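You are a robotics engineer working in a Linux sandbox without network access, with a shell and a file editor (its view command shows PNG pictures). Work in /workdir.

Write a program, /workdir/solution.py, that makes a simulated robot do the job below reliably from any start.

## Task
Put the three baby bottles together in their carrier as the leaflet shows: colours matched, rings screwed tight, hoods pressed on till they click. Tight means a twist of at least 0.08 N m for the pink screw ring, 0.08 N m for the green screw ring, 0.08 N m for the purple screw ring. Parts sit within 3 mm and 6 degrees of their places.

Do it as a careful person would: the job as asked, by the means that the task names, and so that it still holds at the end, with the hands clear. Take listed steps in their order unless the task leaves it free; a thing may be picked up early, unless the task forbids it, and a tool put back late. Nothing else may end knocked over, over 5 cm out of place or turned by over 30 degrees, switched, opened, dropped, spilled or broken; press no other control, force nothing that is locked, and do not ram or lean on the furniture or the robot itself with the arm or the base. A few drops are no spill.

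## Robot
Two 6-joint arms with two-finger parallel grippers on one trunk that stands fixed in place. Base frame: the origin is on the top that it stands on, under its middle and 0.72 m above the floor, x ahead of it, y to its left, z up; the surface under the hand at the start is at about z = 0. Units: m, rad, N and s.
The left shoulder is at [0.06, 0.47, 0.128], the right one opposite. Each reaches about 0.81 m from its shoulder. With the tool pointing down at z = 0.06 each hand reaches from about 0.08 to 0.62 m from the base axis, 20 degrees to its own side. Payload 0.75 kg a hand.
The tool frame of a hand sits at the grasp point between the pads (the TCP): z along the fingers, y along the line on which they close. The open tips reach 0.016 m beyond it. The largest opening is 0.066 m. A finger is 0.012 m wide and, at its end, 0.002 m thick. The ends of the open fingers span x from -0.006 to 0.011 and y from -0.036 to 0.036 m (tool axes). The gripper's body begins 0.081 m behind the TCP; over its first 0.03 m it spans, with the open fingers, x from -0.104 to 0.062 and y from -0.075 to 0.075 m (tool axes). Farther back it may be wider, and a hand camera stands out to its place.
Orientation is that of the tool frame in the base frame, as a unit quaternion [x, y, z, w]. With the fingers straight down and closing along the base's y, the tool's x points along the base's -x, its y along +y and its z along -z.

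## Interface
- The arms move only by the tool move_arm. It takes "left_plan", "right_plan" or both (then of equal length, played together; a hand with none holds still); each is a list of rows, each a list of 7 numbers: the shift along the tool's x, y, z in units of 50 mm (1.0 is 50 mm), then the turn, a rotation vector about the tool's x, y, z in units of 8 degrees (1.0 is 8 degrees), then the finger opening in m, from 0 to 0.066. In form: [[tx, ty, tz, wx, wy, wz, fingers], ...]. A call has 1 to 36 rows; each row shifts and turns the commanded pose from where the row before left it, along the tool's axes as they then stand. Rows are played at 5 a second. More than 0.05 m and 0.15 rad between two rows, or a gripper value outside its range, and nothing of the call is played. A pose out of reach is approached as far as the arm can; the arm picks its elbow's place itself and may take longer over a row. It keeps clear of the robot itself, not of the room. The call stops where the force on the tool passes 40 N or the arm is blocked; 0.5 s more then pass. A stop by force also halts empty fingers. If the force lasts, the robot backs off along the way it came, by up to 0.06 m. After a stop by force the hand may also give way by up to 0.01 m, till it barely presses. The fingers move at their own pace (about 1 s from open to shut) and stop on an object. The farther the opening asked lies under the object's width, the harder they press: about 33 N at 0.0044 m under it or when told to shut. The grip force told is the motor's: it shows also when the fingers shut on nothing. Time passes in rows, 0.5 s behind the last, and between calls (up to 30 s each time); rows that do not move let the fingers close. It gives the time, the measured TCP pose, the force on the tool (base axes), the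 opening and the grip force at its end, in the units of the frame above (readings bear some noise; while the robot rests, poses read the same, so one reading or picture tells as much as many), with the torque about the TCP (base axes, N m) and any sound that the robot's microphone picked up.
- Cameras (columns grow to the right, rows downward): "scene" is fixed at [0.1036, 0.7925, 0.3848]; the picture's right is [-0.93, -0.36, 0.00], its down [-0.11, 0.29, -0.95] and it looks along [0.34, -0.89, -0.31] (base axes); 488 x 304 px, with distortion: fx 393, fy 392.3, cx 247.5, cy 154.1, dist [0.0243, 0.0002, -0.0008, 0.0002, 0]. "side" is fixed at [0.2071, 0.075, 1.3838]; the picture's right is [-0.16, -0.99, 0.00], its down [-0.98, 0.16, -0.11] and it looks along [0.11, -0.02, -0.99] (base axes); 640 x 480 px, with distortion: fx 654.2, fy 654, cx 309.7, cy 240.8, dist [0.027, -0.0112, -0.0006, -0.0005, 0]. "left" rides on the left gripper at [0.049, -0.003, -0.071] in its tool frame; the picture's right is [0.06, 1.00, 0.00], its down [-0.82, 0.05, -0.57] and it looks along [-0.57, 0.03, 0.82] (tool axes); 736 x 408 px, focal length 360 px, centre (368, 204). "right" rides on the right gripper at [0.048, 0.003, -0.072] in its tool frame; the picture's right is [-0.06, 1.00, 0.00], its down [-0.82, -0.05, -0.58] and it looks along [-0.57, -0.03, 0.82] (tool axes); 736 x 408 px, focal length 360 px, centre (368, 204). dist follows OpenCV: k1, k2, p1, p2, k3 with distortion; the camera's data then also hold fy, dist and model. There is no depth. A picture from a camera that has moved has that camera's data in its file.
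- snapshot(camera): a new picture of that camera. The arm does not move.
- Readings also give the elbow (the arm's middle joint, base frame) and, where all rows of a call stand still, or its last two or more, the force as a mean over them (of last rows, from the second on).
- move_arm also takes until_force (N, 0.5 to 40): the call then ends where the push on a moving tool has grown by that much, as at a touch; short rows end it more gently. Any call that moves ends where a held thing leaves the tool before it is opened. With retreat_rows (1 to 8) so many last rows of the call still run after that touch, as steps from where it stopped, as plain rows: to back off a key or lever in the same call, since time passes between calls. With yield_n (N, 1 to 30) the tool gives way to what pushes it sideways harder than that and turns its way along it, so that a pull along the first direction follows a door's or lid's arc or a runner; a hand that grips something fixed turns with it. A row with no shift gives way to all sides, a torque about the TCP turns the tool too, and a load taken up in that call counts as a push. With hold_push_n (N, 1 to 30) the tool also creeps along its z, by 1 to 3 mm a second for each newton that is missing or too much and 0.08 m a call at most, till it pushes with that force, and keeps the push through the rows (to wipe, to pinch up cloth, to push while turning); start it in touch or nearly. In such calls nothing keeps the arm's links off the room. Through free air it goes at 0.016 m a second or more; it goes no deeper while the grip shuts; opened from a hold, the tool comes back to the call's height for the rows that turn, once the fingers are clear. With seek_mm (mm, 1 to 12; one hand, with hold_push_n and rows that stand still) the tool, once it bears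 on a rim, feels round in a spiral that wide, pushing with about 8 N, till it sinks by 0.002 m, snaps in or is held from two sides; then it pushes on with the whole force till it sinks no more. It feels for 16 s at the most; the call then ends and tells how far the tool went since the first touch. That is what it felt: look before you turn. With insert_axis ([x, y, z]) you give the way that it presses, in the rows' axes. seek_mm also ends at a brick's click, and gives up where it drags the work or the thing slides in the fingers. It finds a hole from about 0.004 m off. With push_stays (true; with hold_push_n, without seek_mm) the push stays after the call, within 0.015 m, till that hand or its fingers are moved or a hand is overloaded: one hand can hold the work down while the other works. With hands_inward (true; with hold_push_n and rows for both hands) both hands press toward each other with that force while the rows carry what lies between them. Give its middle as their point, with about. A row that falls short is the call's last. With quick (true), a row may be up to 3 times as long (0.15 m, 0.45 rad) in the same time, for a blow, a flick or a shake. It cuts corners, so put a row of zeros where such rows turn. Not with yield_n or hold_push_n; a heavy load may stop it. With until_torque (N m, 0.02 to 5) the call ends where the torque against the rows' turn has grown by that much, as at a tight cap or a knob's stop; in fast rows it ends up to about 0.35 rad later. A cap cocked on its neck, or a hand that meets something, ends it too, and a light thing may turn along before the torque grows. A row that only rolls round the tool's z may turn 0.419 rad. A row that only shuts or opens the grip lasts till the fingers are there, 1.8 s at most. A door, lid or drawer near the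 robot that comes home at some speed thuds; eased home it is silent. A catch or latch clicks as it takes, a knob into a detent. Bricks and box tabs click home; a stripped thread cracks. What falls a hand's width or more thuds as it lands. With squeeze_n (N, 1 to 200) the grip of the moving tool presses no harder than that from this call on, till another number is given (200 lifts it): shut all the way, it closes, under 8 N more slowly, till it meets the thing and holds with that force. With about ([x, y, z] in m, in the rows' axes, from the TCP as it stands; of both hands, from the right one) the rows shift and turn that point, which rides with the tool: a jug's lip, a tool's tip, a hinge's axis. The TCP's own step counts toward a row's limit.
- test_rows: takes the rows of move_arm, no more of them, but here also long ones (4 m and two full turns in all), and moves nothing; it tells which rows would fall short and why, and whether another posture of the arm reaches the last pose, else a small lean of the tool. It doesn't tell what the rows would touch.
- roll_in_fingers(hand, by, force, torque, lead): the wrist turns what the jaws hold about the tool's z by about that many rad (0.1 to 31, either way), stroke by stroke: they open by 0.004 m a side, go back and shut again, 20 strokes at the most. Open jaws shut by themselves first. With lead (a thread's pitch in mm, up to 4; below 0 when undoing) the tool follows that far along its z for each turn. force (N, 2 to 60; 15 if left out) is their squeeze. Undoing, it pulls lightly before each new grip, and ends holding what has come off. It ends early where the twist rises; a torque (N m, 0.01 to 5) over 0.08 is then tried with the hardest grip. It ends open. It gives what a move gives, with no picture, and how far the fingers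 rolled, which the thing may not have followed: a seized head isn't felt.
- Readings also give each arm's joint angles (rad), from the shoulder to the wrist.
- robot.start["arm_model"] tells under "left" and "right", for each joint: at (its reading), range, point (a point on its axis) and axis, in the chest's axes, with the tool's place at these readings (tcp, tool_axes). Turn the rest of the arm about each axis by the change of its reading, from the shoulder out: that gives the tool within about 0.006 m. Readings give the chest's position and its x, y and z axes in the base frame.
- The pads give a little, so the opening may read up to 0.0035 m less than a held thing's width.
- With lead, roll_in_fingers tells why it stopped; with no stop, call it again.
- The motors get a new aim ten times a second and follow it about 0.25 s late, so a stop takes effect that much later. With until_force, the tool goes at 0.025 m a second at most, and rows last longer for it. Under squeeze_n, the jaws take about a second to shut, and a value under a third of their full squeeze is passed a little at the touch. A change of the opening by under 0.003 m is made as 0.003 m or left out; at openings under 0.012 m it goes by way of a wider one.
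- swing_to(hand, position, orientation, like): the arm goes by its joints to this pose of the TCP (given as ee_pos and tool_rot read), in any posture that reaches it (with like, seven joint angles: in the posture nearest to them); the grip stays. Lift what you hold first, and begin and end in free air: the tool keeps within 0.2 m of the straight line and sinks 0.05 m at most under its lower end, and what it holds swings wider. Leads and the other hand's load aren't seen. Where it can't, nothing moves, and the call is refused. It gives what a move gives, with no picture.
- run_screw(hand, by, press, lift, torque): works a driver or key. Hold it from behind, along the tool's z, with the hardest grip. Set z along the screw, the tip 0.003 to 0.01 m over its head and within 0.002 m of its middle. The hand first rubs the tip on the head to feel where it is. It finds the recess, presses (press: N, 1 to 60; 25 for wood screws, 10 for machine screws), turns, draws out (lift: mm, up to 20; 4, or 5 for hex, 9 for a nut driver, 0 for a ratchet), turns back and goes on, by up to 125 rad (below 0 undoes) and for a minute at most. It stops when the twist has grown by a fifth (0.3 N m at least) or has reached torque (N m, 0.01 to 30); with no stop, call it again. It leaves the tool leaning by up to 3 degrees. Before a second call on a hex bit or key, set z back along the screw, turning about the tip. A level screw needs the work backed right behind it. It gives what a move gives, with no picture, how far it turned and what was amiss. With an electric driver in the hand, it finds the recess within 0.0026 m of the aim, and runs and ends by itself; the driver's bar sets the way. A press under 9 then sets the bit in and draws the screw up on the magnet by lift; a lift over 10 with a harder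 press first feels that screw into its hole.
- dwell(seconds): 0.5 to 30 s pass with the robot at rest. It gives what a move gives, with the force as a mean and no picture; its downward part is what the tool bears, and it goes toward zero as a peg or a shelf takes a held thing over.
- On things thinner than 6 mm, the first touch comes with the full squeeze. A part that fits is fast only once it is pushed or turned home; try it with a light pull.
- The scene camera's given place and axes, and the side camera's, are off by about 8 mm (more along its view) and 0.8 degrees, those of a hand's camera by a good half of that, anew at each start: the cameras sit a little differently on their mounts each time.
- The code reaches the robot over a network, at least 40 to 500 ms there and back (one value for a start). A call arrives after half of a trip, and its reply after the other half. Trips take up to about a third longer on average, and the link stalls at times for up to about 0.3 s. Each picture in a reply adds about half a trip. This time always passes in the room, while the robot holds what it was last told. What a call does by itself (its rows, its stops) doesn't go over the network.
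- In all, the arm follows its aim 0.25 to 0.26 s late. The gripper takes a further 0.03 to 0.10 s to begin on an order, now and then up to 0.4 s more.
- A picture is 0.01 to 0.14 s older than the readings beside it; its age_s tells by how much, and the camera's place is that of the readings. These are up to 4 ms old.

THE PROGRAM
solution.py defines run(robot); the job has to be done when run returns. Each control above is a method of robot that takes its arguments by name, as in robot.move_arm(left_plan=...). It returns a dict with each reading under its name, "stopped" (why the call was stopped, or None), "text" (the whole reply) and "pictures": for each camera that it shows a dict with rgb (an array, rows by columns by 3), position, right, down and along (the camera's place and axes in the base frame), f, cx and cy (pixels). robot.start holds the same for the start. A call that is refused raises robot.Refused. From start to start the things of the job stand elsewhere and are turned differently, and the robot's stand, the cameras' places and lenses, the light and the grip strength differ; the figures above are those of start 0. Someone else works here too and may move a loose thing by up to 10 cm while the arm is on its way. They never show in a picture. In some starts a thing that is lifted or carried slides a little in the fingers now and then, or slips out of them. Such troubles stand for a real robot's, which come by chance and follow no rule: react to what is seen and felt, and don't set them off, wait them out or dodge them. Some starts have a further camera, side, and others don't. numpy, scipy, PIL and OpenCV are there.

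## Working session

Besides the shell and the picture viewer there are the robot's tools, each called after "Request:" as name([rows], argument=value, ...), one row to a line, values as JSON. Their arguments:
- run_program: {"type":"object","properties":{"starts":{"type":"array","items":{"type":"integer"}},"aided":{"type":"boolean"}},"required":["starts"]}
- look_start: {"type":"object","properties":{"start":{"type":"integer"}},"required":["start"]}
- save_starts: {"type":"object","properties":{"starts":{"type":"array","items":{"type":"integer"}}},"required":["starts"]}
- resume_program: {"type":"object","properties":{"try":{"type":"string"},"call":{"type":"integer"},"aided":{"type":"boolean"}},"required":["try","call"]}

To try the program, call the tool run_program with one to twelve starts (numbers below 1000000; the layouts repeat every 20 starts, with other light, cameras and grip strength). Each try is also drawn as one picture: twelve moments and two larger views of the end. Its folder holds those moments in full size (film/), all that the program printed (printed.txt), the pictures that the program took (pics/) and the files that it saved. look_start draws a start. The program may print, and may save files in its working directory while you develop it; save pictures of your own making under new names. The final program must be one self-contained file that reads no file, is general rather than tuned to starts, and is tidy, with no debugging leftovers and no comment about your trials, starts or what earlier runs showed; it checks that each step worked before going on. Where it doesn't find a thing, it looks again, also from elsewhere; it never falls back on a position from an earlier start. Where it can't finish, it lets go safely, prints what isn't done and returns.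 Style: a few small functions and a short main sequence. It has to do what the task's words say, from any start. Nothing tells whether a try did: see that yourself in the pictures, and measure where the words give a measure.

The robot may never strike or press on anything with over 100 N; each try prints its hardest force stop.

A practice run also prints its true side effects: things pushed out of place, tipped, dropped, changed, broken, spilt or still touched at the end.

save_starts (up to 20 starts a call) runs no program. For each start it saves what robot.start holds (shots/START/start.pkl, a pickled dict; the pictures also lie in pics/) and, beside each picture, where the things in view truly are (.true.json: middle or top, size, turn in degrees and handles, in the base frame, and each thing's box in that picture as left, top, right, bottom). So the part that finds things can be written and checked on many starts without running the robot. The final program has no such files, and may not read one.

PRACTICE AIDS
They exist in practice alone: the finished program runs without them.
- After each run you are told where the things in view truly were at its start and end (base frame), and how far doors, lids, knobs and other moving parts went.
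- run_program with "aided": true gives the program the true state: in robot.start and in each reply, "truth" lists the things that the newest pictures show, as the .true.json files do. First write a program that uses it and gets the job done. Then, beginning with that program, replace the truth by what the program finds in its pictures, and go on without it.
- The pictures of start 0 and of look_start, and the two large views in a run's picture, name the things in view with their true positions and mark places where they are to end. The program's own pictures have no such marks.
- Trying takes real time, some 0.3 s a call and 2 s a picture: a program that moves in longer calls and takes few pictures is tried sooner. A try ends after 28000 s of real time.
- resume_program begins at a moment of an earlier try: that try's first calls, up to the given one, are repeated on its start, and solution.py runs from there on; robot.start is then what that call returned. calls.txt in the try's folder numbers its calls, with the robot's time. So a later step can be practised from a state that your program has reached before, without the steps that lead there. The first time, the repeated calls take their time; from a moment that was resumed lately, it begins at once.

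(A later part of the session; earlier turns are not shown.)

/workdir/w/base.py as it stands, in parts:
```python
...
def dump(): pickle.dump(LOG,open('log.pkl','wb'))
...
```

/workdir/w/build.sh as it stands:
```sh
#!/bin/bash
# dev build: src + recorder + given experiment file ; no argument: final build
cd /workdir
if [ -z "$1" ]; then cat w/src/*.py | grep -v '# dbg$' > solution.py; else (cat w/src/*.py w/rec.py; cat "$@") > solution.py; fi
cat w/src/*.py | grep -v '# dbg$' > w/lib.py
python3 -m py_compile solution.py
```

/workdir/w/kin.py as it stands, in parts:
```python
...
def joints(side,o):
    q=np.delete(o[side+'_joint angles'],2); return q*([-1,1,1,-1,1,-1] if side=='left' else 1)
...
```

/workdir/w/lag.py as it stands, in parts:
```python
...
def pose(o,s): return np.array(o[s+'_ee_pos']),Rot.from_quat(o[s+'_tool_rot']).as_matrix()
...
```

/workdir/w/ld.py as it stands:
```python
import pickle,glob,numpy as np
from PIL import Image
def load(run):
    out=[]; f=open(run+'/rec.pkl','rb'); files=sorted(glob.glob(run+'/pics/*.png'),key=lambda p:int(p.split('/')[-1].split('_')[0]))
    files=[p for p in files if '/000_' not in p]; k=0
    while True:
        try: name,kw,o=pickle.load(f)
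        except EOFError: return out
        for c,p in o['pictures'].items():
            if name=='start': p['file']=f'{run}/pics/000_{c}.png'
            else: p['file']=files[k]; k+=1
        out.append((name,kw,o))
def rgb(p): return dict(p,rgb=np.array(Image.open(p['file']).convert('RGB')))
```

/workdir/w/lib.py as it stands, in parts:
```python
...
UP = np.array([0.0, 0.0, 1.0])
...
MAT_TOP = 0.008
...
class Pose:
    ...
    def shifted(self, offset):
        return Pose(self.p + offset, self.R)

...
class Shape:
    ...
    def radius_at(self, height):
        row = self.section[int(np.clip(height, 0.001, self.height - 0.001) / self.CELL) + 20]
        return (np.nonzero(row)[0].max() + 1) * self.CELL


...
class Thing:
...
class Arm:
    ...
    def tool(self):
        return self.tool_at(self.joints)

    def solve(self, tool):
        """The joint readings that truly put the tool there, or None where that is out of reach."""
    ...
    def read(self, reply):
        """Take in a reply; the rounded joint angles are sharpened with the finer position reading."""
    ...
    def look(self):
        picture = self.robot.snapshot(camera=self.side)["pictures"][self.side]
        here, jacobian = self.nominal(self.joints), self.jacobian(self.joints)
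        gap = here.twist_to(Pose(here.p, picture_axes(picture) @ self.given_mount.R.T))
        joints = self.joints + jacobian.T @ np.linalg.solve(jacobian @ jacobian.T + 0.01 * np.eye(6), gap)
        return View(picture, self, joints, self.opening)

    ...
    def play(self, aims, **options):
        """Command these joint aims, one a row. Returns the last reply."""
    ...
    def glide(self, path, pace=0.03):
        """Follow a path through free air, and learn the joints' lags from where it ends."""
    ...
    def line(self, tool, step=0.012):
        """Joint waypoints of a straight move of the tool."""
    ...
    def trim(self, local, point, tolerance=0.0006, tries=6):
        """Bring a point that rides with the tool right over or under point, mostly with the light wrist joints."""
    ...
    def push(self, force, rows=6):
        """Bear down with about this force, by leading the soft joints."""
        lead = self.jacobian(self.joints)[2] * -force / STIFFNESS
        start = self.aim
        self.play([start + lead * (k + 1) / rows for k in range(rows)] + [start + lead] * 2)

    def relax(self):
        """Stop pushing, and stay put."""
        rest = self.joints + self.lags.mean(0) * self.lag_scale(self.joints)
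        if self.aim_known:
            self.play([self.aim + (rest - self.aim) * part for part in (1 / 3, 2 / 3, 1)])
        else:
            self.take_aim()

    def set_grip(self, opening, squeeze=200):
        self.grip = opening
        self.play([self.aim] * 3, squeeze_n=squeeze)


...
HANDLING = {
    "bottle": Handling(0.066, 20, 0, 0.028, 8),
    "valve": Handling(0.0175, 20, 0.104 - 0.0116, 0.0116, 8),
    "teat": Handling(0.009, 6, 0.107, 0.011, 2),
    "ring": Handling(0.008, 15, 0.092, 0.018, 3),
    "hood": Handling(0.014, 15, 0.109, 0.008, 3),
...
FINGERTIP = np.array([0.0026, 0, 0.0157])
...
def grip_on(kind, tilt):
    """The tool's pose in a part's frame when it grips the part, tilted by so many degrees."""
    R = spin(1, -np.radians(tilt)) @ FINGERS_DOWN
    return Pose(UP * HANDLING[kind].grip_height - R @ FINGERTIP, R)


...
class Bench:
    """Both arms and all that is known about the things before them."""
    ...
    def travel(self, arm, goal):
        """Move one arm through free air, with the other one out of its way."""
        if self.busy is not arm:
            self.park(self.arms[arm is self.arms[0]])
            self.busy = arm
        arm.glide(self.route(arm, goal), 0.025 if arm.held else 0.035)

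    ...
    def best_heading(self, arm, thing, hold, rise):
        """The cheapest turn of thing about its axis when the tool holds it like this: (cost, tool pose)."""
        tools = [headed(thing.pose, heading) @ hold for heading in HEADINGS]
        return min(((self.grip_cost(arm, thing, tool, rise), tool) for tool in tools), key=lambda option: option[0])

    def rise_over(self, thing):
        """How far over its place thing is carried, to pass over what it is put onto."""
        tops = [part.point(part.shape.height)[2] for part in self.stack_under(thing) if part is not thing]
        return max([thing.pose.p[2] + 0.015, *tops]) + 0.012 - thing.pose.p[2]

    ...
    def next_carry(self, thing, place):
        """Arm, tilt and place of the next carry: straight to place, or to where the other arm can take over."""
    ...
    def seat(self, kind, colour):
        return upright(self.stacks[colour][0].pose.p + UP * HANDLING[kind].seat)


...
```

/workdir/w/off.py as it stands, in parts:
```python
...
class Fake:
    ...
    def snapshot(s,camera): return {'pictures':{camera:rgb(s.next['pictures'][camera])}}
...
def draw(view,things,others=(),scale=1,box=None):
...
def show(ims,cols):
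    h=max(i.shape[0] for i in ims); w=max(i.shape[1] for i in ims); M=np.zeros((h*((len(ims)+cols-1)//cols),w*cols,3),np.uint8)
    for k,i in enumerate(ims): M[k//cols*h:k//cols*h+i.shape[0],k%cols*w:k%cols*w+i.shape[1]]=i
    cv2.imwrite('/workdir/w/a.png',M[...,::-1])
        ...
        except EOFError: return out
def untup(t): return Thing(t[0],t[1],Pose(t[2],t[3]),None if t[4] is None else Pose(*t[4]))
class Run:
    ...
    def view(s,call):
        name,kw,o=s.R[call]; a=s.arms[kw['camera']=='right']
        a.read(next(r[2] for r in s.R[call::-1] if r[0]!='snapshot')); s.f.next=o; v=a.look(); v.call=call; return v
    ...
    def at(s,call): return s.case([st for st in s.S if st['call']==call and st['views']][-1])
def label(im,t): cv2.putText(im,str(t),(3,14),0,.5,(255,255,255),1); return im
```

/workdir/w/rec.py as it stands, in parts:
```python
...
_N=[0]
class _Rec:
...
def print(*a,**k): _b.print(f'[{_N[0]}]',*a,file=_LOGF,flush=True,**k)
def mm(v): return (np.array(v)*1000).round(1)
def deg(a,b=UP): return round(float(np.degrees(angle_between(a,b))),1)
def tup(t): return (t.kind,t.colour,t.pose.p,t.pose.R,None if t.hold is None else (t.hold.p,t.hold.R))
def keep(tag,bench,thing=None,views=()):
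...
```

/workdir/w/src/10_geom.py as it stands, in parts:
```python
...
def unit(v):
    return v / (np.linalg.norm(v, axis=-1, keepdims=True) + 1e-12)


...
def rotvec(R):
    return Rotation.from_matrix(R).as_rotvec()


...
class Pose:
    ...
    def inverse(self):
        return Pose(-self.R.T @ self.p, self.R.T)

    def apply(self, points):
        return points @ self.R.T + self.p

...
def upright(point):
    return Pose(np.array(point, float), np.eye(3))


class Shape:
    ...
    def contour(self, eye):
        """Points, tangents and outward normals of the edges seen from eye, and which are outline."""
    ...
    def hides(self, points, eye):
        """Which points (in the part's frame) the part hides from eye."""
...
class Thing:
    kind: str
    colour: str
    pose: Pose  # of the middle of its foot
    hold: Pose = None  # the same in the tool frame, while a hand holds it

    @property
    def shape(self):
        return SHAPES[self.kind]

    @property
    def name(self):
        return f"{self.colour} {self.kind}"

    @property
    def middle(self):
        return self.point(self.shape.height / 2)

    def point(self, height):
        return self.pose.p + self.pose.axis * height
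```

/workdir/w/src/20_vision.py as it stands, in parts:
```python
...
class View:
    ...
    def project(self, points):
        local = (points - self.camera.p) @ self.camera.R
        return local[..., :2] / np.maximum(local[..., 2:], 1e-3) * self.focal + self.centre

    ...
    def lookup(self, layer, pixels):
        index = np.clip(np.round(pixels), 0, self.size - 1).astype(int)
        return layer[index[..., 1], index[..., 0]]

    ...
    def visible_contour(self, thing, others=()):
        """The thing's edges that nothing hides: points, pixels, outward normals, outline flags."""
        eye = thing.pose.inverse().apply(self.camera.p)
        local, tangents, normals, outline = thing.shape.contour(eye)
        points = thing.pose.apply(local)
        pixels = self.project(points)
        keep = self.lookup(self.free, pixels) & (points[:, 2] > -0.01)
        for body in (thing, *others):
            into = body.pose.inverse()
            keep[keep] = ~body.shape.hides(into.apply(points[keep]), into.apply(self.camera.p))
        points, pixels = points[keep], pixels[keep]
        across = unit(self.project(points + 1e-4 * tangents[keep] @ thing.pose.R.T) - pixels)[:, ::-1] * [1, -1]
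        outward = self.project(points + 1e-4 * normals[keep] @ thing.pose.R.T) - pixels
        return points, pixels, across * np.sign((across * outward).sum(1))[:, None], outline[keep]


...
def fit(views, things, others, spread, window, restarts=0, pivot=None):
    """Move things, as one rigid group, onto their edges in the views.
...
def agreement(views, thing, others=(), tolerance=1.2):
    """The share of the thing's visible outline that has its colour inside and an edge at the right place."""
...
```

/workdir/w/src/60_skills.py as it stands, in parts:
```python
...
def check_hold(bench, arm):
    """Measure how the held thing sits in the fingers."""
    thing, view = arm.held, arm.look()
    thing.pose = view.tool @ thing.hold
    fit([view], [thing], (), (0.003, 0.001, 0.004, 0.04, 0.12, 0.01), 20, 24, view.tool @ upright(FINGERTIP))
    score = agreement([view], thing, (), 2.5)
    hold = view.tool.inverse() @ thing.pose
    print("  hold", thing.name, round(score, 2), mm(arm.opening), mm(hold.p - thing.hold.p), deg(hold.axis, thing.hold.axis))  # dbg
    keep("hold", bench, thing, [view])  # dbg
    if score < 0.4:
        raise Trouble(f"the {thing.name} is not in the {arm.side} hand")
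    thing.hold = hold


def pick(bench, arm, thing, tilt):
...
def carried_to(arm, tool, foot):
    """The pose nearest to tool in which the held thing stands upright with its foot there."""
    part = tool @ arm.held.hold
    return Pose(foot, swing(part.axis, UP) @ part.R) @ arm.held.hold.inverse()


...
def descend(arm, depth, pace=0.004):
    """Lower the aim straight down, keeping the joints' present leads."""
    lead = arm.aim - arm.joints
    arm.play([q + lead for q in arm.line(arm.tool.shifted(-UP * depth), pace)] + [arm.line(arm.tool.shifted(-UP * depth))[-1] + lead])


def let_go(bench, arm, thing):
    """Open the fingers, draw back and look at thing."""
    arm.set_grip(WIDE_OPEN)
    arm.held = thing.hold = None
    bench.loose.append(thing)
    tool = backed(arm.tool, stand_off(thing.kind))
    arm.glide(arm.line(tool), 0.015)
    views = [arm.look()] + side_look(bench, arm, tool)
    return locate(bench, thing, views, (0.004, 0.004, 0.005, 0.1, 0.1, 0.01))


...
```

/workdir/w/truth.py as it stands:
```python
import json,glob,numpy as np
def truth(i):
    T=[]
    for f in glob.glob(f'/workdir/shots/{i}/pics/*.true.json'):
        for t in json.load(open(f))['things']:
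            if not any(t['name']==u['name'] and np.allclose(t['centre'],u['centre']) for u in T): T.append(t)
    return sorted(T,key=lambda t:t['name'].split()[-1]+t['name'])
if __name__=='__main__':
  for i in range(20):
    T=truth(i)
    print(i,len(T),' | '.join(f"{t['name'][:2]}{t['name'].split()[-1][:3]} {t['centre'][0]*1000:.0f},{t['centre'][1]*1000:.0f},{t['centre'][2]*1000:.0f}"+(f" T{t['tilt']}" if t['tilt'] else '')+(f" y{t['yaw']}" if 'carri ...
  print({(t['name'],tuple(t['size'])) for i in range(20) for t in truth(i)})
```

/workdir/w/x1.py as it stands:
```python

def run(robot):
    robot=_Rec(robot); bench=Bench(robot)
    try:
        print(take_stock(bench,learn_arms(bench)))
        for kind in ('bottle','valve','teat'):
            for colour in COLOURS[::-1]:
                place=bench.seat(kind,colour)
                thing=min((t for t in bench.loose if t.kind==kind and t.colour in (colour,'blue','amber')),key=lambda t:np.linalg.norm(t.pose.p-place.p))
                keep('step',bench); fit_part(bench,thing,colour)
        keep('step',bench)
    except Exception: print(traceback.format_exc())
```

View /workdir/w/a.png

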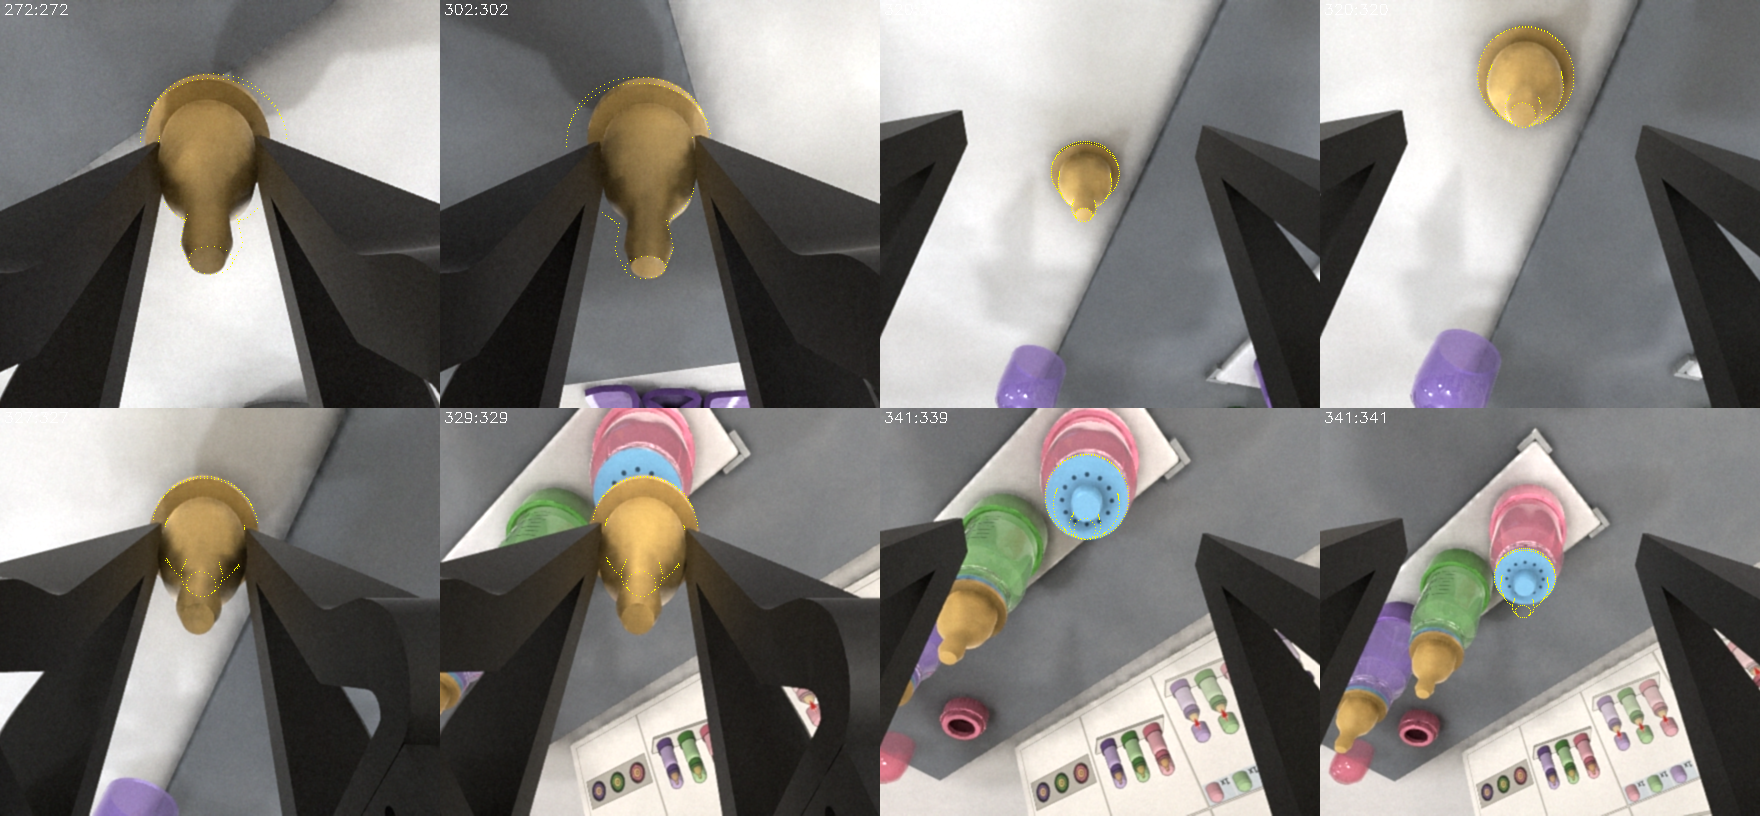

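```bash
cd /workdir/w
python3 - <<'E'
import re
p='src/10_geom.py'; s=open(p).read()
s=s.replace('''    hold: Pose = None  # the same in the tool frame, while a hand holds it
''','''    hold: Pose = None  # the same in the tool frame, while a hand holds it
    squash: float = 1.0  # what the fingers leave of its width along its y
''')
s=s.replace('''    def point(self, height):
        return self.pose.p + self.pose.axis * height
''','''    def point(self, height):
        return self.pose.p + self.pose.axis * height

    def to_base(self, points):
        return self.pose.apply(points * [1, self.squash, 1])

    def from_base(self, points):
        return self.pose.inverse().apply(points) / [1, self.squash, 1]
''')
open(p,'w').write(s)
p='src/20_vision.py'; s=open(p).read()
old=s[s.index('        eye = thing.pose.inverse().apply(self.camera.p)'):s.index('        return points, pixels, across * np.sign')]
new='''        local, tangents, normals, outline = thing.shape.contour(thing.from_base(self.camera.p))
        points = thing.to_base(local)
        pixels = self.project(points)
        keep = self.lookup(self.free, pixels) & (points[:, 2] > -0.01)
        for body in (thing, *others):
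            keep[keep] = ~body.shape.hides(body.from_base(points[keep]), body.from_base(self.camera.p))
        points, pixels = points[keep], pixels[keep]
        across = unit(self.project(thing.to_base((local + 1e-4 * tangents)[keep])) - pixels)[:, ::-1] * [1, -1]
        outward = self.project(thing.to_base((local + 1e-4 * normals)[keep])) - pixels
'''
s=s.replace(old,new); open(p,'w').write(s)
E
./build.sh w/x1.py
cat > t.py <<'E'
from off import *
r=Run('../runs/010_start0'); ims=[]
for c in (272,274,302,304,327,329):
    th,V,oth=r.at(c); v=V[0]
    tilt={272:6,274:6,302:12,304:12}.get(c,0)
    hold=grip_on('teat',tilt).inverse()
    best=[]
    for sq in (0.80,0.82,0.84,0.86,0.88,0.9):
        th.pose=v.tool@hold; th.squash=sq
        fit([v],[th],(),(0.003,0.001,0.004,0.04,0.12,0.01),20,6,v.tool@upright(FINGERTIP))
        h=v.tool.inverse()@th.pose
        a=agreement([v],th,(),0.7)
        print(c,v.opening,sq,round(a,2),(h.p-hold.p)*1000,np.degrees(rotvec(h.R@hold.R.T)))
        best.append((a,sq,th.pose))
    a,th.squash,th.pose=max(best,key=lambda b:b[0])
    ims.append(label(draw(v,[th],(),2,(250,50,470,300)),f'{c} {th.squash}'))
show(ims,3)
E
python3 t.py
```

```text
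272 0.024 0.8 0.43 [ 2.1447 -0.0536 -4.7682] [ 0.4994 -1.0281 -0.0012]
272 0.024 0.82 0.58 [ 1.9812  0.0131 -4.5771] [ 0.3637 -1.1803  0.0005]
272 0.024 0.84 0.68 [ 0.7452 -0.0416 -2.7625] [ 0.1629 -0.0017 -0.0015]
272 0.024 0.86 0.79 [ 0.5651 -0.1768 -2.0359] [ 0.2577  0.864  -0.0039]
272 0.024 0.88 0.61 [ 0.3848 -0.177  -1.2885] [ 0.133   1.7071 -0.0018]
272 0.024 0.9 0.51 [0.3343 0.0632 0.1647] [-0.4228  3.6392  0.0013]
274 0.024 0.8 0.37 [ 2.2872  0.2302 -4.9792] [ 0.0755 -0.7142 -0.0018]
274 0.024 0.82 0.51 [ 2.1907  0.1375 -4.6232] [ 0.1621 -0.3472  0.0002]
274 0.024 0.84 0.66 [ 0.8409 -0.0094 -3.0119] [ 0.1254 -0.0709  0.0002]
274 0.024 0.86 0.69 [ 0.6404 -0.0377 -2.2548] [0.06   0.6932 0.0001]
274 0.024 0.88 0.65 [ 0.3609 -0.1511 -0.5194] [ 0.0119  2.5691 -0.0018]
274 0.024 0.9 0.5 [ 0.1817 -0.1677  0.2022] [-0.0711  3.2166 -0.0014]
302 0.024 0.8 0.41 [ 1.1975  0.1111 -1.724 ] [-0.1035  0.8395  0.0055]
302 0.024 0.82 0.46 [ 1.0916  0.1799 -1.3107] [-0.2438  1.3334  0.0084]
302 0.024 0.84 0.67 [-0.8019 -0.0417 -0.4141] [-0.0429 -0.3187 -0.0015]
302 0.024 0.86 0.8 [-0.9278 -0.0463  0.0691] [-0.1222  0.275  -0.0002]
302 0.024 0.88 0.65 [-1.1286 -0.1086  0.5136] [-0.1032  0.5872  0.0014]
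302 0.024 0.9 0.42 [-1.156  -0.1166  0.7596] [-0.134   0.9298  0.0013]
304 0.024 0.8 0.44 [ 1.1478  0.0582 -1.4924] [-0.0441  1.0402  0.003 ]
304 0.024 0.82 0.54 [-0.6946 -0.0374 -0.9355] [ 0.0125 -1.0661 -0.0023]
304 0.024 0.84 0.69 [-0.8474 -0.0152 -0.3511] [-0.0985 -0.327   0.0007]
304 0.024 0.86 0.7 [-0.9706 -0.0013  0.1384] [-0.2046  0.3031  0.0017]
304 0.024 0.88 0.61 [-1.133  -0.0965  0.5073] [-0.0718  0.5606  0.0003]
304 0.024 0.9 0.53 [-1.9633 -0.2375  3.3573] [ 0.1274  0.6344 -0.0026]
327 0.0234 0.8 0.57 [-0.6511  0.0481 -4.7538] [ 0.0204 -2.4725  0.003 ]
327 0.0234 0.82 0.72 [-1.3692 -0.0211 -3.    ] [ 0.0682 -1.4553 -0.    ]
327 0.0234 0.84 0.73 [-1.8028  0.0098 -1.6926] [-0.0085 -0.6105 -0.0001]
327 0.0234 0.86 0.65 [-2.0208  0.1488 -0.6155] [-0.2391  0.2031  0.0027]
327 0.0234 0.88 0.56 [-2.2371  0.0755  0.0256] [-0.1506  0.5412  0.0026]
327 0.0234 0.9 0.42 [-2.3199 -0.0254  0.5015] [-0.0159  0.8041 -0.0009]
329 0.0234 0.8 0.54 [-0.6556  0.0069 -4.8806] [ 0.1014 -2.6006  0.0003]
329 0.0234 0.82 0.6 [-0.7875  0.113  -4.027 ] [-0.0585 -1.83    0.0036]
329 0.0234 0.84 0.71 [-1.562   0.045  -2.2325] [-0.0151 -0.806   0.001 ]
329 0.0234 0.86 0.69 [-1.8935  0.1105 -0.9311] [-0.1505  0.0918  0.0013]
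329 0.0234 0.88 0.56 [-2.1886  0.0823 -0.0532] [-0.1332  0.5384  0.0006]
329 0.0234 0.9 0.46 [-2.2305 -0.097   0.099 ] [ 0.0602  0.5994 -0.0007]
```

View /workdir/w/a.png

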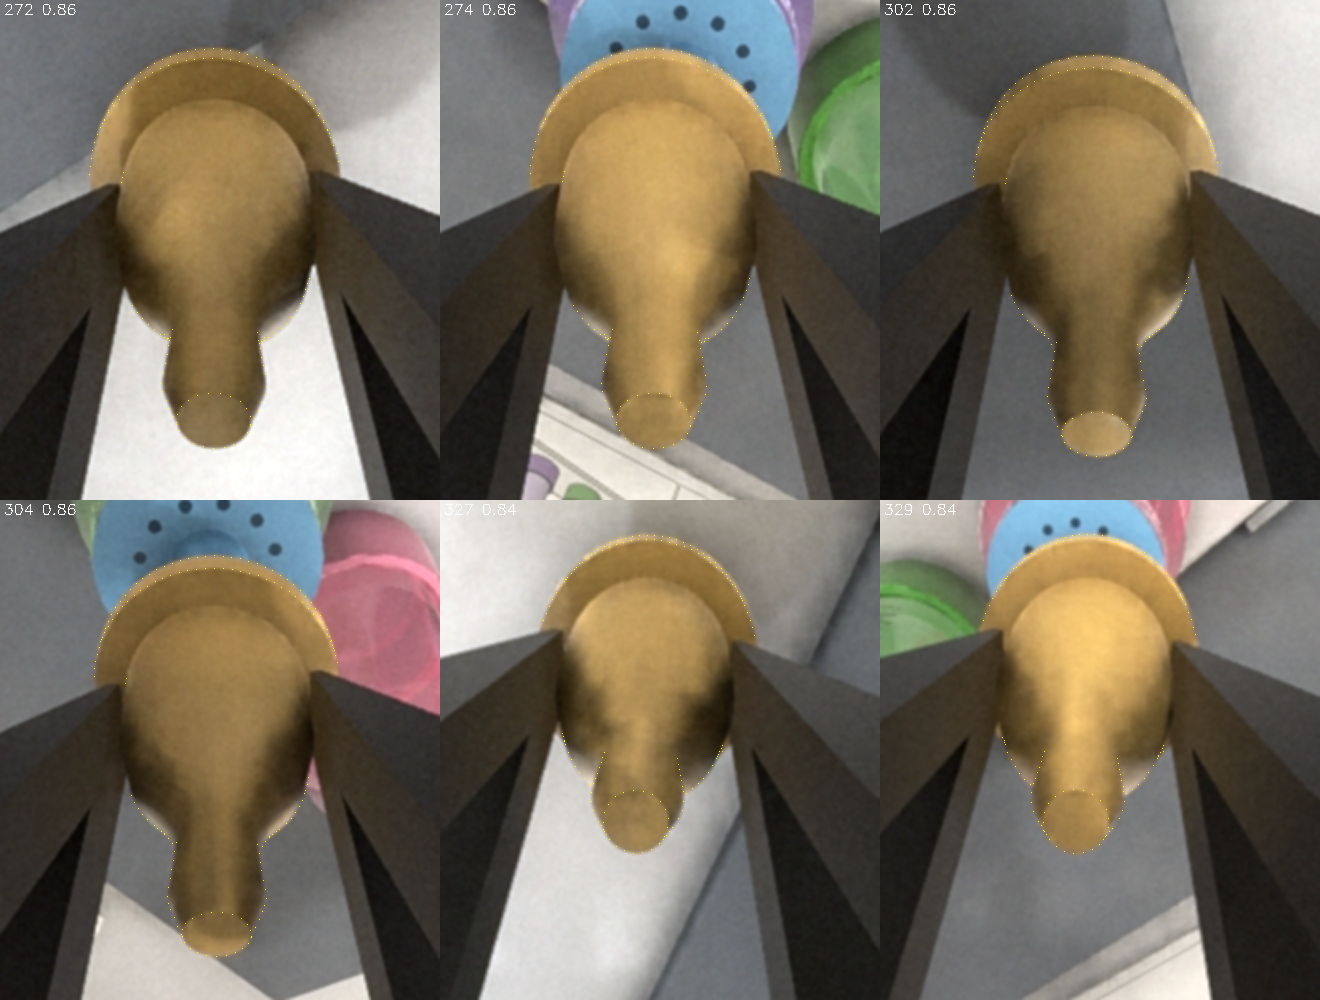

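```bash
cd /workdir/w; cat ld.py; python3 - <<'E'
p='src/60_skills.py'; s=open(p).read()
s=s.replace('''    thing.pose = view.tool @ thing.hold
    fit([view]''','''    thing.pose = view.tool @ thing.hold
    if thing.kind == "teat":
        thing.squash = min((arm.opening + 0.0007) / (2 * thing.shape.radius_at(HANDLING["teat"].grip_height)), 1)
    fit([view]''')
s=s.replace('''    arm.held = thing.hold = None
''','''    arm.held = thing.hold = None
    thing.squash = 1
''')
open(p,'w').write(s)
p='rec.py'; s=open(p).read()
s=s.replace("def tup(t): return (t.kind,t.colour,t.pose.p,t.pose.R,None if t.hold is None else (t.hold.p,t.hold.R))","def tup(t): return (t.kind,t.colour,t.pose.p,t.pose.R,None if t.hold is None else (t.hold.p,t.hold.R),t.squash)")
s+='''
def _loads(f):
    f=open(f,'rb'); out=[]
    while True:
        try: out.append(_pk.load(f))
        except EOFError: return out
def untup(t): return Thing(t[0],t[1],Pose(t[2],t[3]),None if t[4] is None else Pose(*t[4]),*t[5:])
def resumed(robot,run,call):
    """Bench as it was at a kept 'step' state; the record of the earlier calls is copied."""
    R=_loads(f'/workdir/runs/{run}/rec.pkl')[:call+1]; st=[s for s in _loads(f'/workdir/runs/{run}/state.pkl') if s['call']==call and s['tag']=='step'][-1]
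    rec=_Rec(robot); rec._f=open('rec.pkl','wb'); rec.start=R[0][2]
    for r in R: _pk.dump(r,rec._f)
    _N[0]=call; b=Bench(rec); b.carrier=st['carrier']; b.floor=MAT_TOP
    b.loose=[untup(t) for t in st['loose']]; b.stacks={c:[untup(t) for t in s] for c,s in st['stacks'].items()}
    last=next(r[2] for r in R[::-1] if r[0] not in ('snapshot','test_rows'))
    for a,d in zip(b.arms,st['arms']):
        a.calibration,a.lags,a.aim,a.aim_known,a.grip=d['calibration'],d['lags'],d['aim'],d['aim_known'],d['grip']; a.read(last)
        a.held=d['held'] and untup(d['held'])
        if st['busy']==a.side: b.busy=a
    return b
'''
open(p,'w').write(s)
p='off.py'; s=open(p).read()
s=s.replace("None if t[4] is None else Pose(*t[4]))","None if t[4] is None else Pose(*t[4]),*t[5:])")
open(p,'w').write(s)
E
cat > x3.py <<'E'

def status(arm,tag,place,hold):
    t=arm.tool@hold; r=arm.reply
    print('  ',tag,mm(t.p-place.p),deg(t.axis),'roll',round(np.degrees(arm.joints[5]),1),'F',r[f'{arm.side}_contact_force'],'T',r[f'{arm.side}_wrist_torque'],'open',mm(arm.opening),r[f'{arm.side}_grip_force'],r['stopped'])

def run(robot):
    bench=resumed(robot,'010_start0',315); robot=bench.robot
    try:
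        colour='purple'
        thing=next(t for t in bench.loose if t.kind=='ring' and t.colour==colour)
        place=bench.seat('ring',colour); place.p[:2]=bench.stacks[colour][1].pose.p[:2]
        cost,arm,tilt,goal=bench.next_carry(thing,place); print(cost,arm.side,tilt)
        pick(bench,arm,thing,tilt)
        thing.pose=place; rise=bench.rise_over(thing)
        cost,tool=bench.best_heading(arm,thing,thing.hold.inverse(),rise)
        bench.travel(arm,arm.solve(tool.shifted(UP*rise))); check_hold(bench,arm)
        for h in (0.04,0.025):
            arm.glide(arm.line(carried_to(arm,tool,place.p+UP*h)),0.012); arm.trim(thing.hold.p,place.p); status(arm,'at',place,thing.hold); arm.look()
        for k in range(8):
            descend(arm,0.003); status(arm,'down',place,thing.hold)
        arm.look(); keep('step',bench)
        hold=thing.hold
        for k in range(3):
            arm.read(robot.roll_in_fingers(hand=arm.side,by=3.0,force=15,lead=3,torque=0.12)); arm.aim_known=False
            status(arm,'rolled',place,hold); arm.look(); robot.snapshot(camera='scene')
    except Exception: print(traceback.format_exc())
E
./build.sh w/x3.py; sed -n 310,320p ../runs/010_start0/calls.txt
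```

```text
import pickle,glob,numpy as np
from PIL import Image
def load(run):
    out=[]; f=open(run+'/rec.pkl','rb'); files=sorted(glob.glob(run+'/pics/*.png'),key=lambda p:int(p.split('/')[-1].split('_')[0]))
    files=[p for p in files if '/000_' not in p]; k=0
    while True:
        try: name,kw,o=pickle.load(f)
        except EOFError: return out
        for c,p in o['pictures'].items():
            if name=='start': p['file']=f'{run}/pics/000_{c}.png'
            else: p['file']=files[k]; k+=1
        out.append((name,kw,o))
def rgb(p): return dict(p,rgb=np.array(Image.open(p['file']).convert('RGB')))
310 431.2 s move_arm
311 432.9 s move_arm
312 434.6 s move_arm
313 434.6 s snapshot
314 436.0 s move_arm
315 436.1 s snapshot
316 440.8 s move_arm
317 445.4 s move_arm
318 445.4 s snapshot
319 446.9 s move_arm
320 447.0 s snapshot
```

Request:
resume_program(try="010_start0", call=315)

```text
start 0: the program ran to its end; ended at 633 s after 37 calls; force stops 0; side effects: fb bottle purple is still touched; picture: runs/011_start0/film.png
truly, at the start (base frame, m): pink baby bottle middle [0.378, 0.329, 0.06], turned 96.0 degrees; air valve middle [0.29, 0.102, 0.021], turned -95.0 degrees; rubber teat middle [0.188, -0.073, 0.025], turned 162.0 degrees; green baby bottle middle [0.508, 0.31, 0.06], turned -66.0 degrees; air valve middle [0.134, 0.166, 0.013], turned -31.0 degrees; rubber teat middle [0.175, 0.008, 0.021], turned -76.0 degrees; purple baby bottle middle [0.381, 0.196, 0.06], turned 102.0 degrees; air valve middle [0.22, 0.273, 0.021], turned -133.0 degrees; rubber teat middle [0.221, 0.103, 0.029], turned 169.0 degrees; pink screw ring middle [0.5, -0.215, 0.02], turned -94.0 degrees; pink bottle hood middle [0.479, -0.33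, 0.031], turned -77.0 degrees; green screw ring middle [0.4, -0.215, 0.02], turned -92.0 degrees; green bottle hood middle [0.389, -0.331, 0.031], turned -48.0 degrees; purple screw ring middle [0.298, -0.266, 0.02], turned -25.0 degrees; purple bottle hood middle [0.189, -0.183, 0.028], turned -33.0 degrees; bottle carrier middle [0.385, -0.01, 0.026], turned -90.0 degrees
truly, at the end (base frame, m): pink baby bottle middle [0.384, 0.079, 0.068], turned 51.0 degrees; air valve middle [0.388, -0.101, 0.122], turned -115.0 degrees; rubber teat middle [0.388, -0.102, 0.144], turned 13.0 degrees; green baby bottle middle [0.386, -0.01, 0.068], turned -109.0 degrees; air valve middle [0.386, -0.01, 0.122], turned -15.0 degrees; rubber teat middle [0.175, 0.008, 0.021], turned -76.0 degrees; purple baby bottle middle [0.387, -0.1, 0.069], turned 21.0 degrees; air valve middle [0.384, 0.079, 0.122], turned -132.0 degrees; rubber teat middle [0.387, -0.01, 0.144], turned 160.0 degrees; pink screw ring middle [0.5, -0.215, 0.02], turned -94.0 degrees; pink bottle hood middle [0.479, -0.33, 0.031], turned -77.0 degrees; green screw ring middle [0.4, -0.215, 0.02], turned -92.0 degrees; green bottle hood middle [0.389, -0.331, 0.031], turned -48.0 degrees; purple screw ring middle [0.388, -0.101, 0.124], turned 29.0 degrees; purple bottle hood middle [0.189, -0.183, 0.028], turned -33.0 degrees; bottle carrier middle [0.385, -0.01, 0.026], turned -90.0 degrees
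```

```bash
cd /workdir; cat runs/011_start0/log.txt; ls runs/011_start0 runs/011_start0/pics; head -3 runs/011_start0/calls.txt; tail -3 runs/011_start0/calls.txt; cat w/mont.py
```

```text
[315] 0.04674979351166761 right 0
[317]   locate purple ring 0.93 [ 297.  -267.5    8.5] moved [-0.6  0.1  0.2] 0.1
[319]   locate purple ring 0.95 [ 297.3 -267.4    8.4] moved [ 0.3  0.1 -0.1] 0.4
[323]   at grip [ 0.7 -0.2 -0.5] 0.2
[324]   gripped 48.9 15.7
[326]   hold purple ring 0.9 48.9 [-0.  -0.  -0.5] 0.2
[328]   hold purple ring 0.89 48.9 [-0.  -0.   0.1] 0.1
[331]    at [-0.2 -0.5 38. ] 0.6 roll 3.2 F [9.9, 12.8, 1.9] T [0.04, -0.12, -0.08] open 48.9 15.9 None
[333]    at [-0.3 -0.  23.7] 0.2 roll 3.1 F [9.9, 13.4, 1.8] T [-0.1, -0.01, -0.11] open 48.9 16.4 None
[335]    down [-0.4  0.2 21.2] 0.1 roll 3.1 F [8.7, 11.6, 2.4] T [-0.11, -0.01, -0.04] open 48.9 16.2 None
[336]    down [-0.5 -0.3 18. ] 0.1 roll 3.1 F [8.7, 12.8, 2.3] T [-0.14, 0.02, -0.07] open 48.9 16.1 None
[337]    down [ 0.1 -0.1 17.9] 0.3 roll 3.1 F [8.7, 11.8, 3.8] T [-0.12, 0.08, -0.05] open 48.9 15.9 None
[338]    down [ 0.8  0.2 17.6] 0.7 roll 3.1 F [7.8, 10.5, 5.7] T [-0.11, 0.06, -0.08] open 48.9 16.1 None
[339]    down [ 1.3 -0.2 16.3] 0.9 roll 3.1 F [6.7, 9.7, 5.8] T [-0.07, 0.06, -0.05] open 48.9 15.5 None
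[340]    down [ 0.4 -1.  13.1] 0.7 roll 3.1 F [6.0, 8.6, 5.2] T [-0.11, 0.04, -0.02] open 48.8 15.9 None
[341]    down [ 0.5 -0.6 11.3] 0.8 roll 3.1 F [5.3, 6.5, 2.6] T [-0.13, 0.11, -0.01] open 48.8 15.9 None
[342]    down [ 0.4 -0.7  7.8] 0.9 roll 3.1 F [5.3, 7.7, 5.9] T [-0.15, 0.13, -0.02] open 48.6 15.1 None
[344]    TEXT roll_in_fingers fingers rolled: 2.985 | strokes: 3
[344]    rolled [ 1.   3.8 -0.3] 0.9 roll 97.9 F [2.2, 2.8, 2.2] T [-0.04, 0.08, 0.06] open 66.0 0.0 None
[347]    TEXT roll_in_fingers fingers rolled: 2.269 | strokes: 4
[347]    rolled [  5.9   2.4 -18.1] 1.8 roll 175.1 F [2.2, 3.7, 2.7] T [-0.06, 0.12, 0.02] open 66.0 0.1 None
[350]    TEXT roll_in_fingers fingers rolled: 0.052 | strokes: 3 | stopped: the arm has no room for the strokes
[350]    rolled [  6.6   3.3 -27. ] 2.4 roll 175.2 F [3.4, 3.7, 3.4] T [-0.11, 0.1, 0.03] open 50.1 12.3 the arm has no room for the strokes
runs/011_start0:
calls.txt
film
film.png
log.txt
pics
printed.txt
rec.pkl
solution.py
state.pkl

runs/011_start0/pics:
356_right.json
356_right.png
358_right.json
358_right.png
360_right.json
360_right.png
368_right.json
368_right.png
370_right.json
370_right.png
374_right.json
374_right.png
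376_right.json
376_right.png
385_right.json
385_right.png
388_right.json
388_right.png
389_scene.json
389_scene.png
392_right.json
392_right.png
393_scene.json
393_scene.png
396_right.json
396_right.png
397_scene.json
397_scene.png
1 0.8 s swing_to
2 4.9 s move_arm
3 5.7 s swing_to
350 632.6 s roll_in_fingers
351 632.6 s snapshot
352 632.7 s snapshot
import sys
from PIL import Image, ImageDraw
def mont(files,out,cols=2,scale=1):
    ims=[Image.open(f).convert('RGB') for f in files]
    w=max(i.size[0] for i in ims); h=max(i.size[1] for i in ims)
    M=Image.new('RGB',(w*cols,h*((len(ims)+cols-1)//cols)))
    for k,im in enumerate(ims):
        ImageDraw.Draw(im).text((3,3),files[k].split('/')[-1],fill=(255,255,0)); M.paste(im,((k%cols)*w,(k//cols)*h))
    if scale!=1: M=M.resize((int(M.size[0]*scale),int(M.size[1]*scale)),Image.LANCZOS)
    M.save(out)
if __name__=='__main__': mont(sys.argv[3:],'/workdir/w/a.png',int(sys.argv[1]),float(sys.argv[2]))
```

```bash
cd /workdir/runs/011_start0/pics; python3 ../../../w/mont.py 3 0.8 368_right.png 374_right.png 385_right.png 388_right.png 392_right.png 396_right.png 389_scene.png 393_scene.png 397_scene.png
```

```text
(no output)
```

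View /workdir/w/a.png

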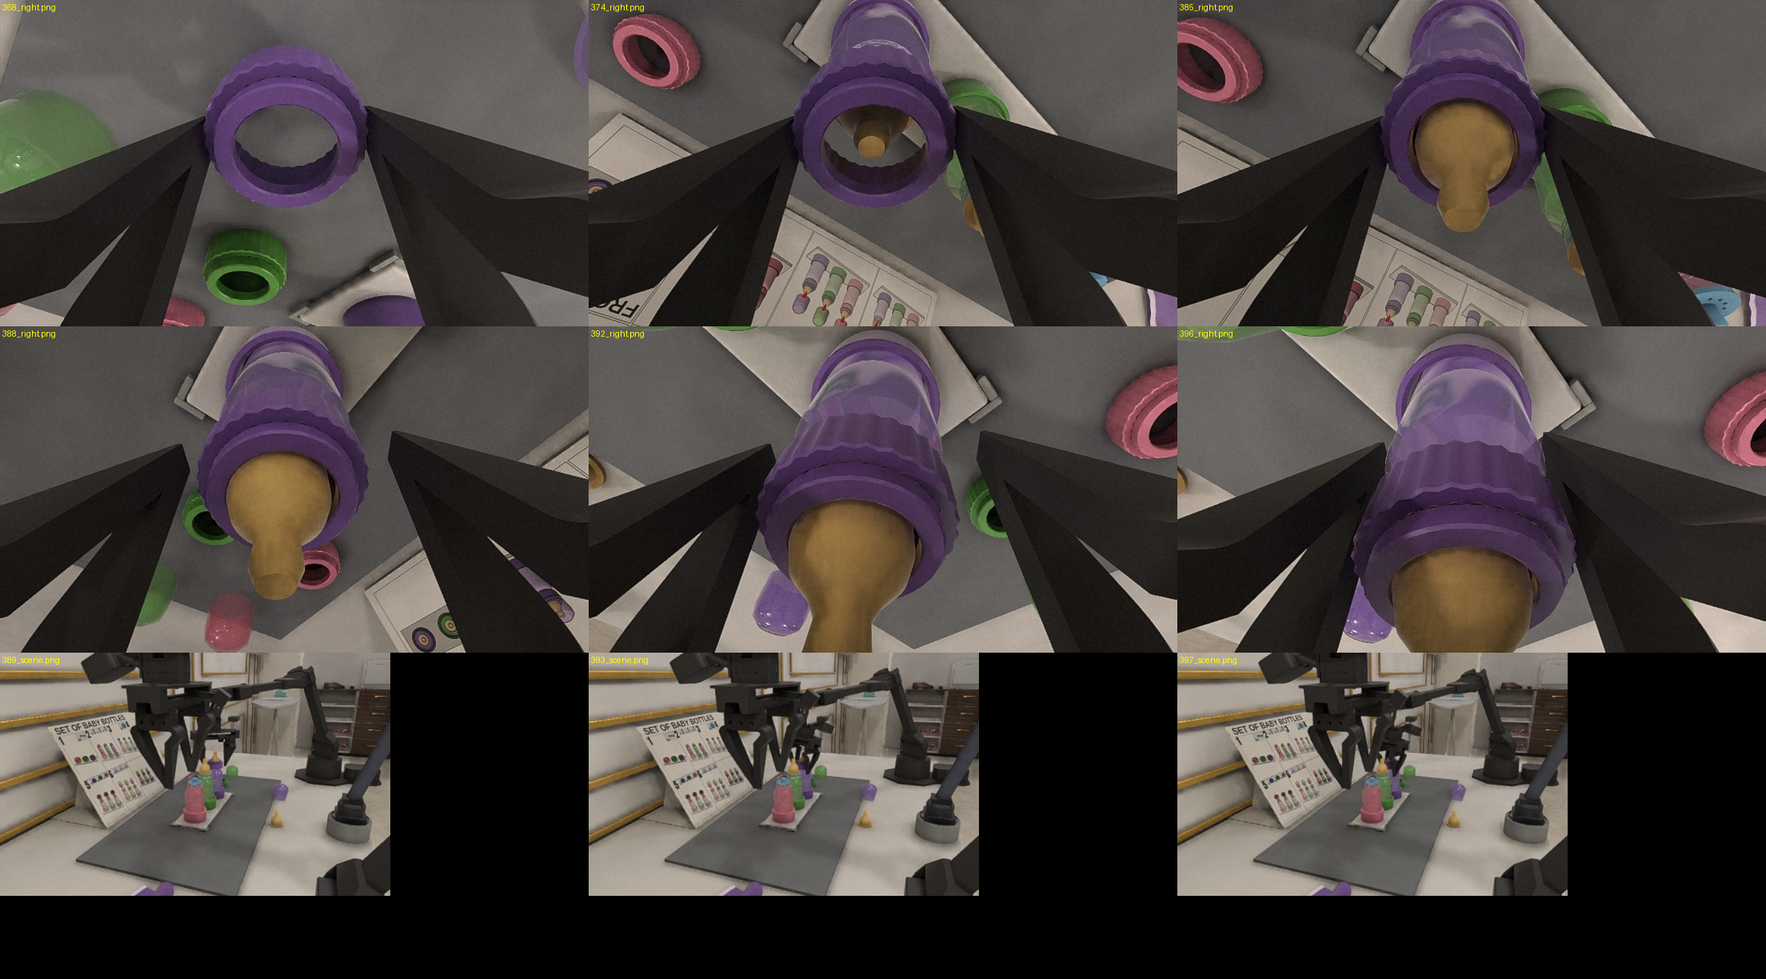

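```bash
cd /workdir/w
python3 - <<'E'
import json,glob
print(json.dumps(json.load(open(glob.glob('/workdir/shots/0/pics/*side*.true.json')[0])))[:900])
E
cat > xs.py <<'E'

def status(arm,tag,place,hold):
    t=arm.tool@hold; r=arm.reply
    print('  ',tag,mm(t.p-place.p),deg(t.axis),'roll',round(np.degrees(arm.joints[5]),1),'lag',mm(arm.aim[5]-arm.joints[5]),'F',r[f'{arm.side}_contact_force'],'Tz',r[f'{arm.side}_wrist_torque'][2],'open',mm(arm.opening),r[f'{arm.side}_grip_force'],r['stopped'] or '')

def tell(robot,camera,y):
    o=robot.snapshot(camera=camera)
    print('      truth',' | '.join(f"{t['name'].split()[-1]} {mm(t['middle'])} {t.get('turn_deg',t.get('turn'))}" for t in o.get('truth',[]) if 'middle' in t and abs(t['middle'][0]-.385)<.02 and abs(t['middle'][1]-y)<.02 and 'carrier' not in t['name']))
E
```

```text
{"time_s": 0.0, "things": [{"name": "pink baby bottle", "centre": [0.378, 0.329, 0.06], "size": [0.052, 0.052, 0.104], "yaw": 96.0, "tilt": 0, "foot_top_z": [0.008, 0.112], "box": [158, 232, 175, 256]}, {"name": "air valve", "centre": [0.29, 0.102, 0.021], "size": [0.038, 0.038, 0.025], "yaw": -95.0, "tilt": 0, "foot_top_z": [0.008, 0.033], "box": [282, 264, 301, 282]}, {"name": "rubber teat", "centre": [0.188, -0.073, 0.025], "size": [0.038, 0.037, 0.041], "yaw": 162.0, "tilt": 16, "foot_top_z": [-0.001, 0.051], "box": [372, 297, 391, 315]}, {"name": "green baby bottle", "centre": [0.508, 0.31, 0.06], "size": [0.052, 0.052, 0.104], "yaw": -66.0, "tilt": 0, "foot_top_z": [0.008, 0.112], "box": [159, 166, 191, 199]}, {"name": "air valve", "centre": [0.134, 0.166, 0.013], "size": [0.038, 0.038, 0.025], "yaw": -31.0, "tilt": 0, "foot_top_z": [0.0, 0.025], "box": [263, 343, 282, 362]}, {"nam
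```

```bash
cd /workdir/w; cat > xs.py <<'E'

def status(arm,tag,place,hold):
    t=arm.tool@hold; r=arm.reply
    print('  ',tag,mm(t.p-place.p),deg(t.axis),'roll',round(np.degrees(arm.joints[5]),1),'lag',mm(arm.aim[5]-arm.joints[5]),'F',r[f'{arm.side}_contact_force'],'Tz',r[f'{arm.side}_wrist_torque'][2],'open',mm(arm.opening),r[f'{arm.side}_grip_force'],r['stopped'] or '')

def tell(robot,camera,y):
    o=robot.snapshot(camera=camera); T=o.get('truth',[]); T=T['things'] if isinstance(T,dict) else T
    print('      truth',' | '.join(f"{t['name'].split()[-1]} {[round(c*1000) for c in t['centre']]} {t['yaw']:.0f} t{t['tilt']}" for t in T if abs(t['centre'][0]-.385)<.02 and abs(t['centre'][1]-y)<.02 and 'carrier' not in t['name']))

def roll_to(arm,degrees,step=12):
    a=arm.aim.copy(); b=a.copy(); b[5]=np.radians(degrees); n=int(abs(b[5]-a[5])/np.radians(step))+1
    arm.play([a+(b-a)*(k+1)/n for k in range(n)]+[b])
E
cat > x4.py <<'E'

def run(robot):
    bench=resumed(robot,'011_start0',343); robot=bench.robot
    try:
        arm=bench.arms[1]; thing=arm.held; hold=thing.hold; place=thing.pose
        print(mm(hold.p),mm(place.p))
        tell(robot,'right',-.098)
        base=arm.aim.copy()
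        for k in range(2):
            arm.push(2.5,3); status(arm,'push',place,hold); tell(robot,'right',-.098)
        for stroke in range(6):
            for d in ((30,60,90) if stroke==0 else (-45,0,45,90)):
                roll_to(arm,d); status(arm,'turn',place,hold); tell(robot,'right',-.098)
            if stroke==0: arm.relax()
            arm.set_grip(0.062); roll_to(arm,-90); status(arm,'open',place,hold); tell(robot,'right',-.098); arm.set_grip(0,15); status(arm,'shut',place,hold)
            keep('step',bench)
    except Exception: print(traceback.format_exc())
E
./build.sh w/xs.py w/x4.py
```

```text
(no output)
```

Request:
resume_program(try="011_start0", call=343, aided=true)

```text
start 0: the program ran to its end; ended at 589 s after 76 calls; force stops 0; side effects: fb ring purple is still touched; picture: runs/012_start0/film.png
truly, at the start (base frame, m): pink baby bottle middle [0.378, 0.329, 0.06], turned 96.0 degrees; air valve middle [0.29, 0.102, 0.021], turned -95.0 degrees; rubber teat middle [0.188, -0.073, 0.025], turned 162.0 degrees; green baby bottle middle [0.508, 0.31, 0.06], turned -66.0 degrees; air valve middle [0.134, 0.166, 0.013], turned -31.0 degrees; rubber teat middle [0.175, 0.008, 0.021], turned -76.0 degrees; purple baby bottle middle [0.381, 0.196, 0.06], turned 102.0 degrees; air valve middle [0.22, 0.273, 0.021], turned -133.0 degrees; rubber teat middle [0.221, 0.103, 0.029], turned 169.0 degrees; pink screw ring middle [0.5, -0.215, 0.02], turned -94.0 degrees; pink bottle hood middle [0.479, -0.33, 0.031], turned -77.0 degrees; green screw ring middle [0.4, -0.215, 0.02], turned -92.0 degrees; green bottle hood middle [0.389, -0.331, 0.031], turned -48.0 degrees; purple screw ring middle [0.298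, -0.266, 0.02], turned -25.0 degrees; purple bottle hood middle [0.189, -0.183, 0.028], turned -33.0 degrees; bottle carrier middle [0.385, -0.01, 0.026], turned -90.0 degrees
truly, at the end (base frame, m): pink baby bottle middle [0.384, 0.079, 0.068], turned 50.0 degrees; rubber teat middle [0.384, -0.1, 0.144], turned 4.0 degrees; green baby bottle middle [0.385, -0.01, 0.068], turned -109.0 degrees; air valve middle [0.386, -0.01, 0.122], turned -15.0 degrees; rubber teat middle [0.175, 0.008, 0.021], turned -76.0 degrees; purple baby bottle middle [0.384, -0.099, 0.068], turned 17.0 degrees; air valve middle [0.383, 0.078, 0.122], turned -132.0 degrees; rubber teat middle [0.387, -0.01, 0.144], turned 160.0 degrees; pink screw ring middle [0.5, -0.215, 0.02], turned -94.0 degrees; pink bottle hood middle [0.479, -0.33, 0.031], turned -77.0 degrees; green screw ring middle [0.4, -0.215, 0.02], turned -92.0 degrees; green bottle hood middle [0.389, -0.331, 0.031], turned -48.0 degrees; purple screw ring middle [0.385, -0.099, 0.124], turned 65.0 degrees; purple bottle hood middle [0.189, -0.183, 0.028], turned -33.0 degrees; bottle carrier middle [0.385, -0.01, 0.026], turned -90.0 degrees; grey work board middle [0.385, -0.01, 0.007], turned -90.0 degrees
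```

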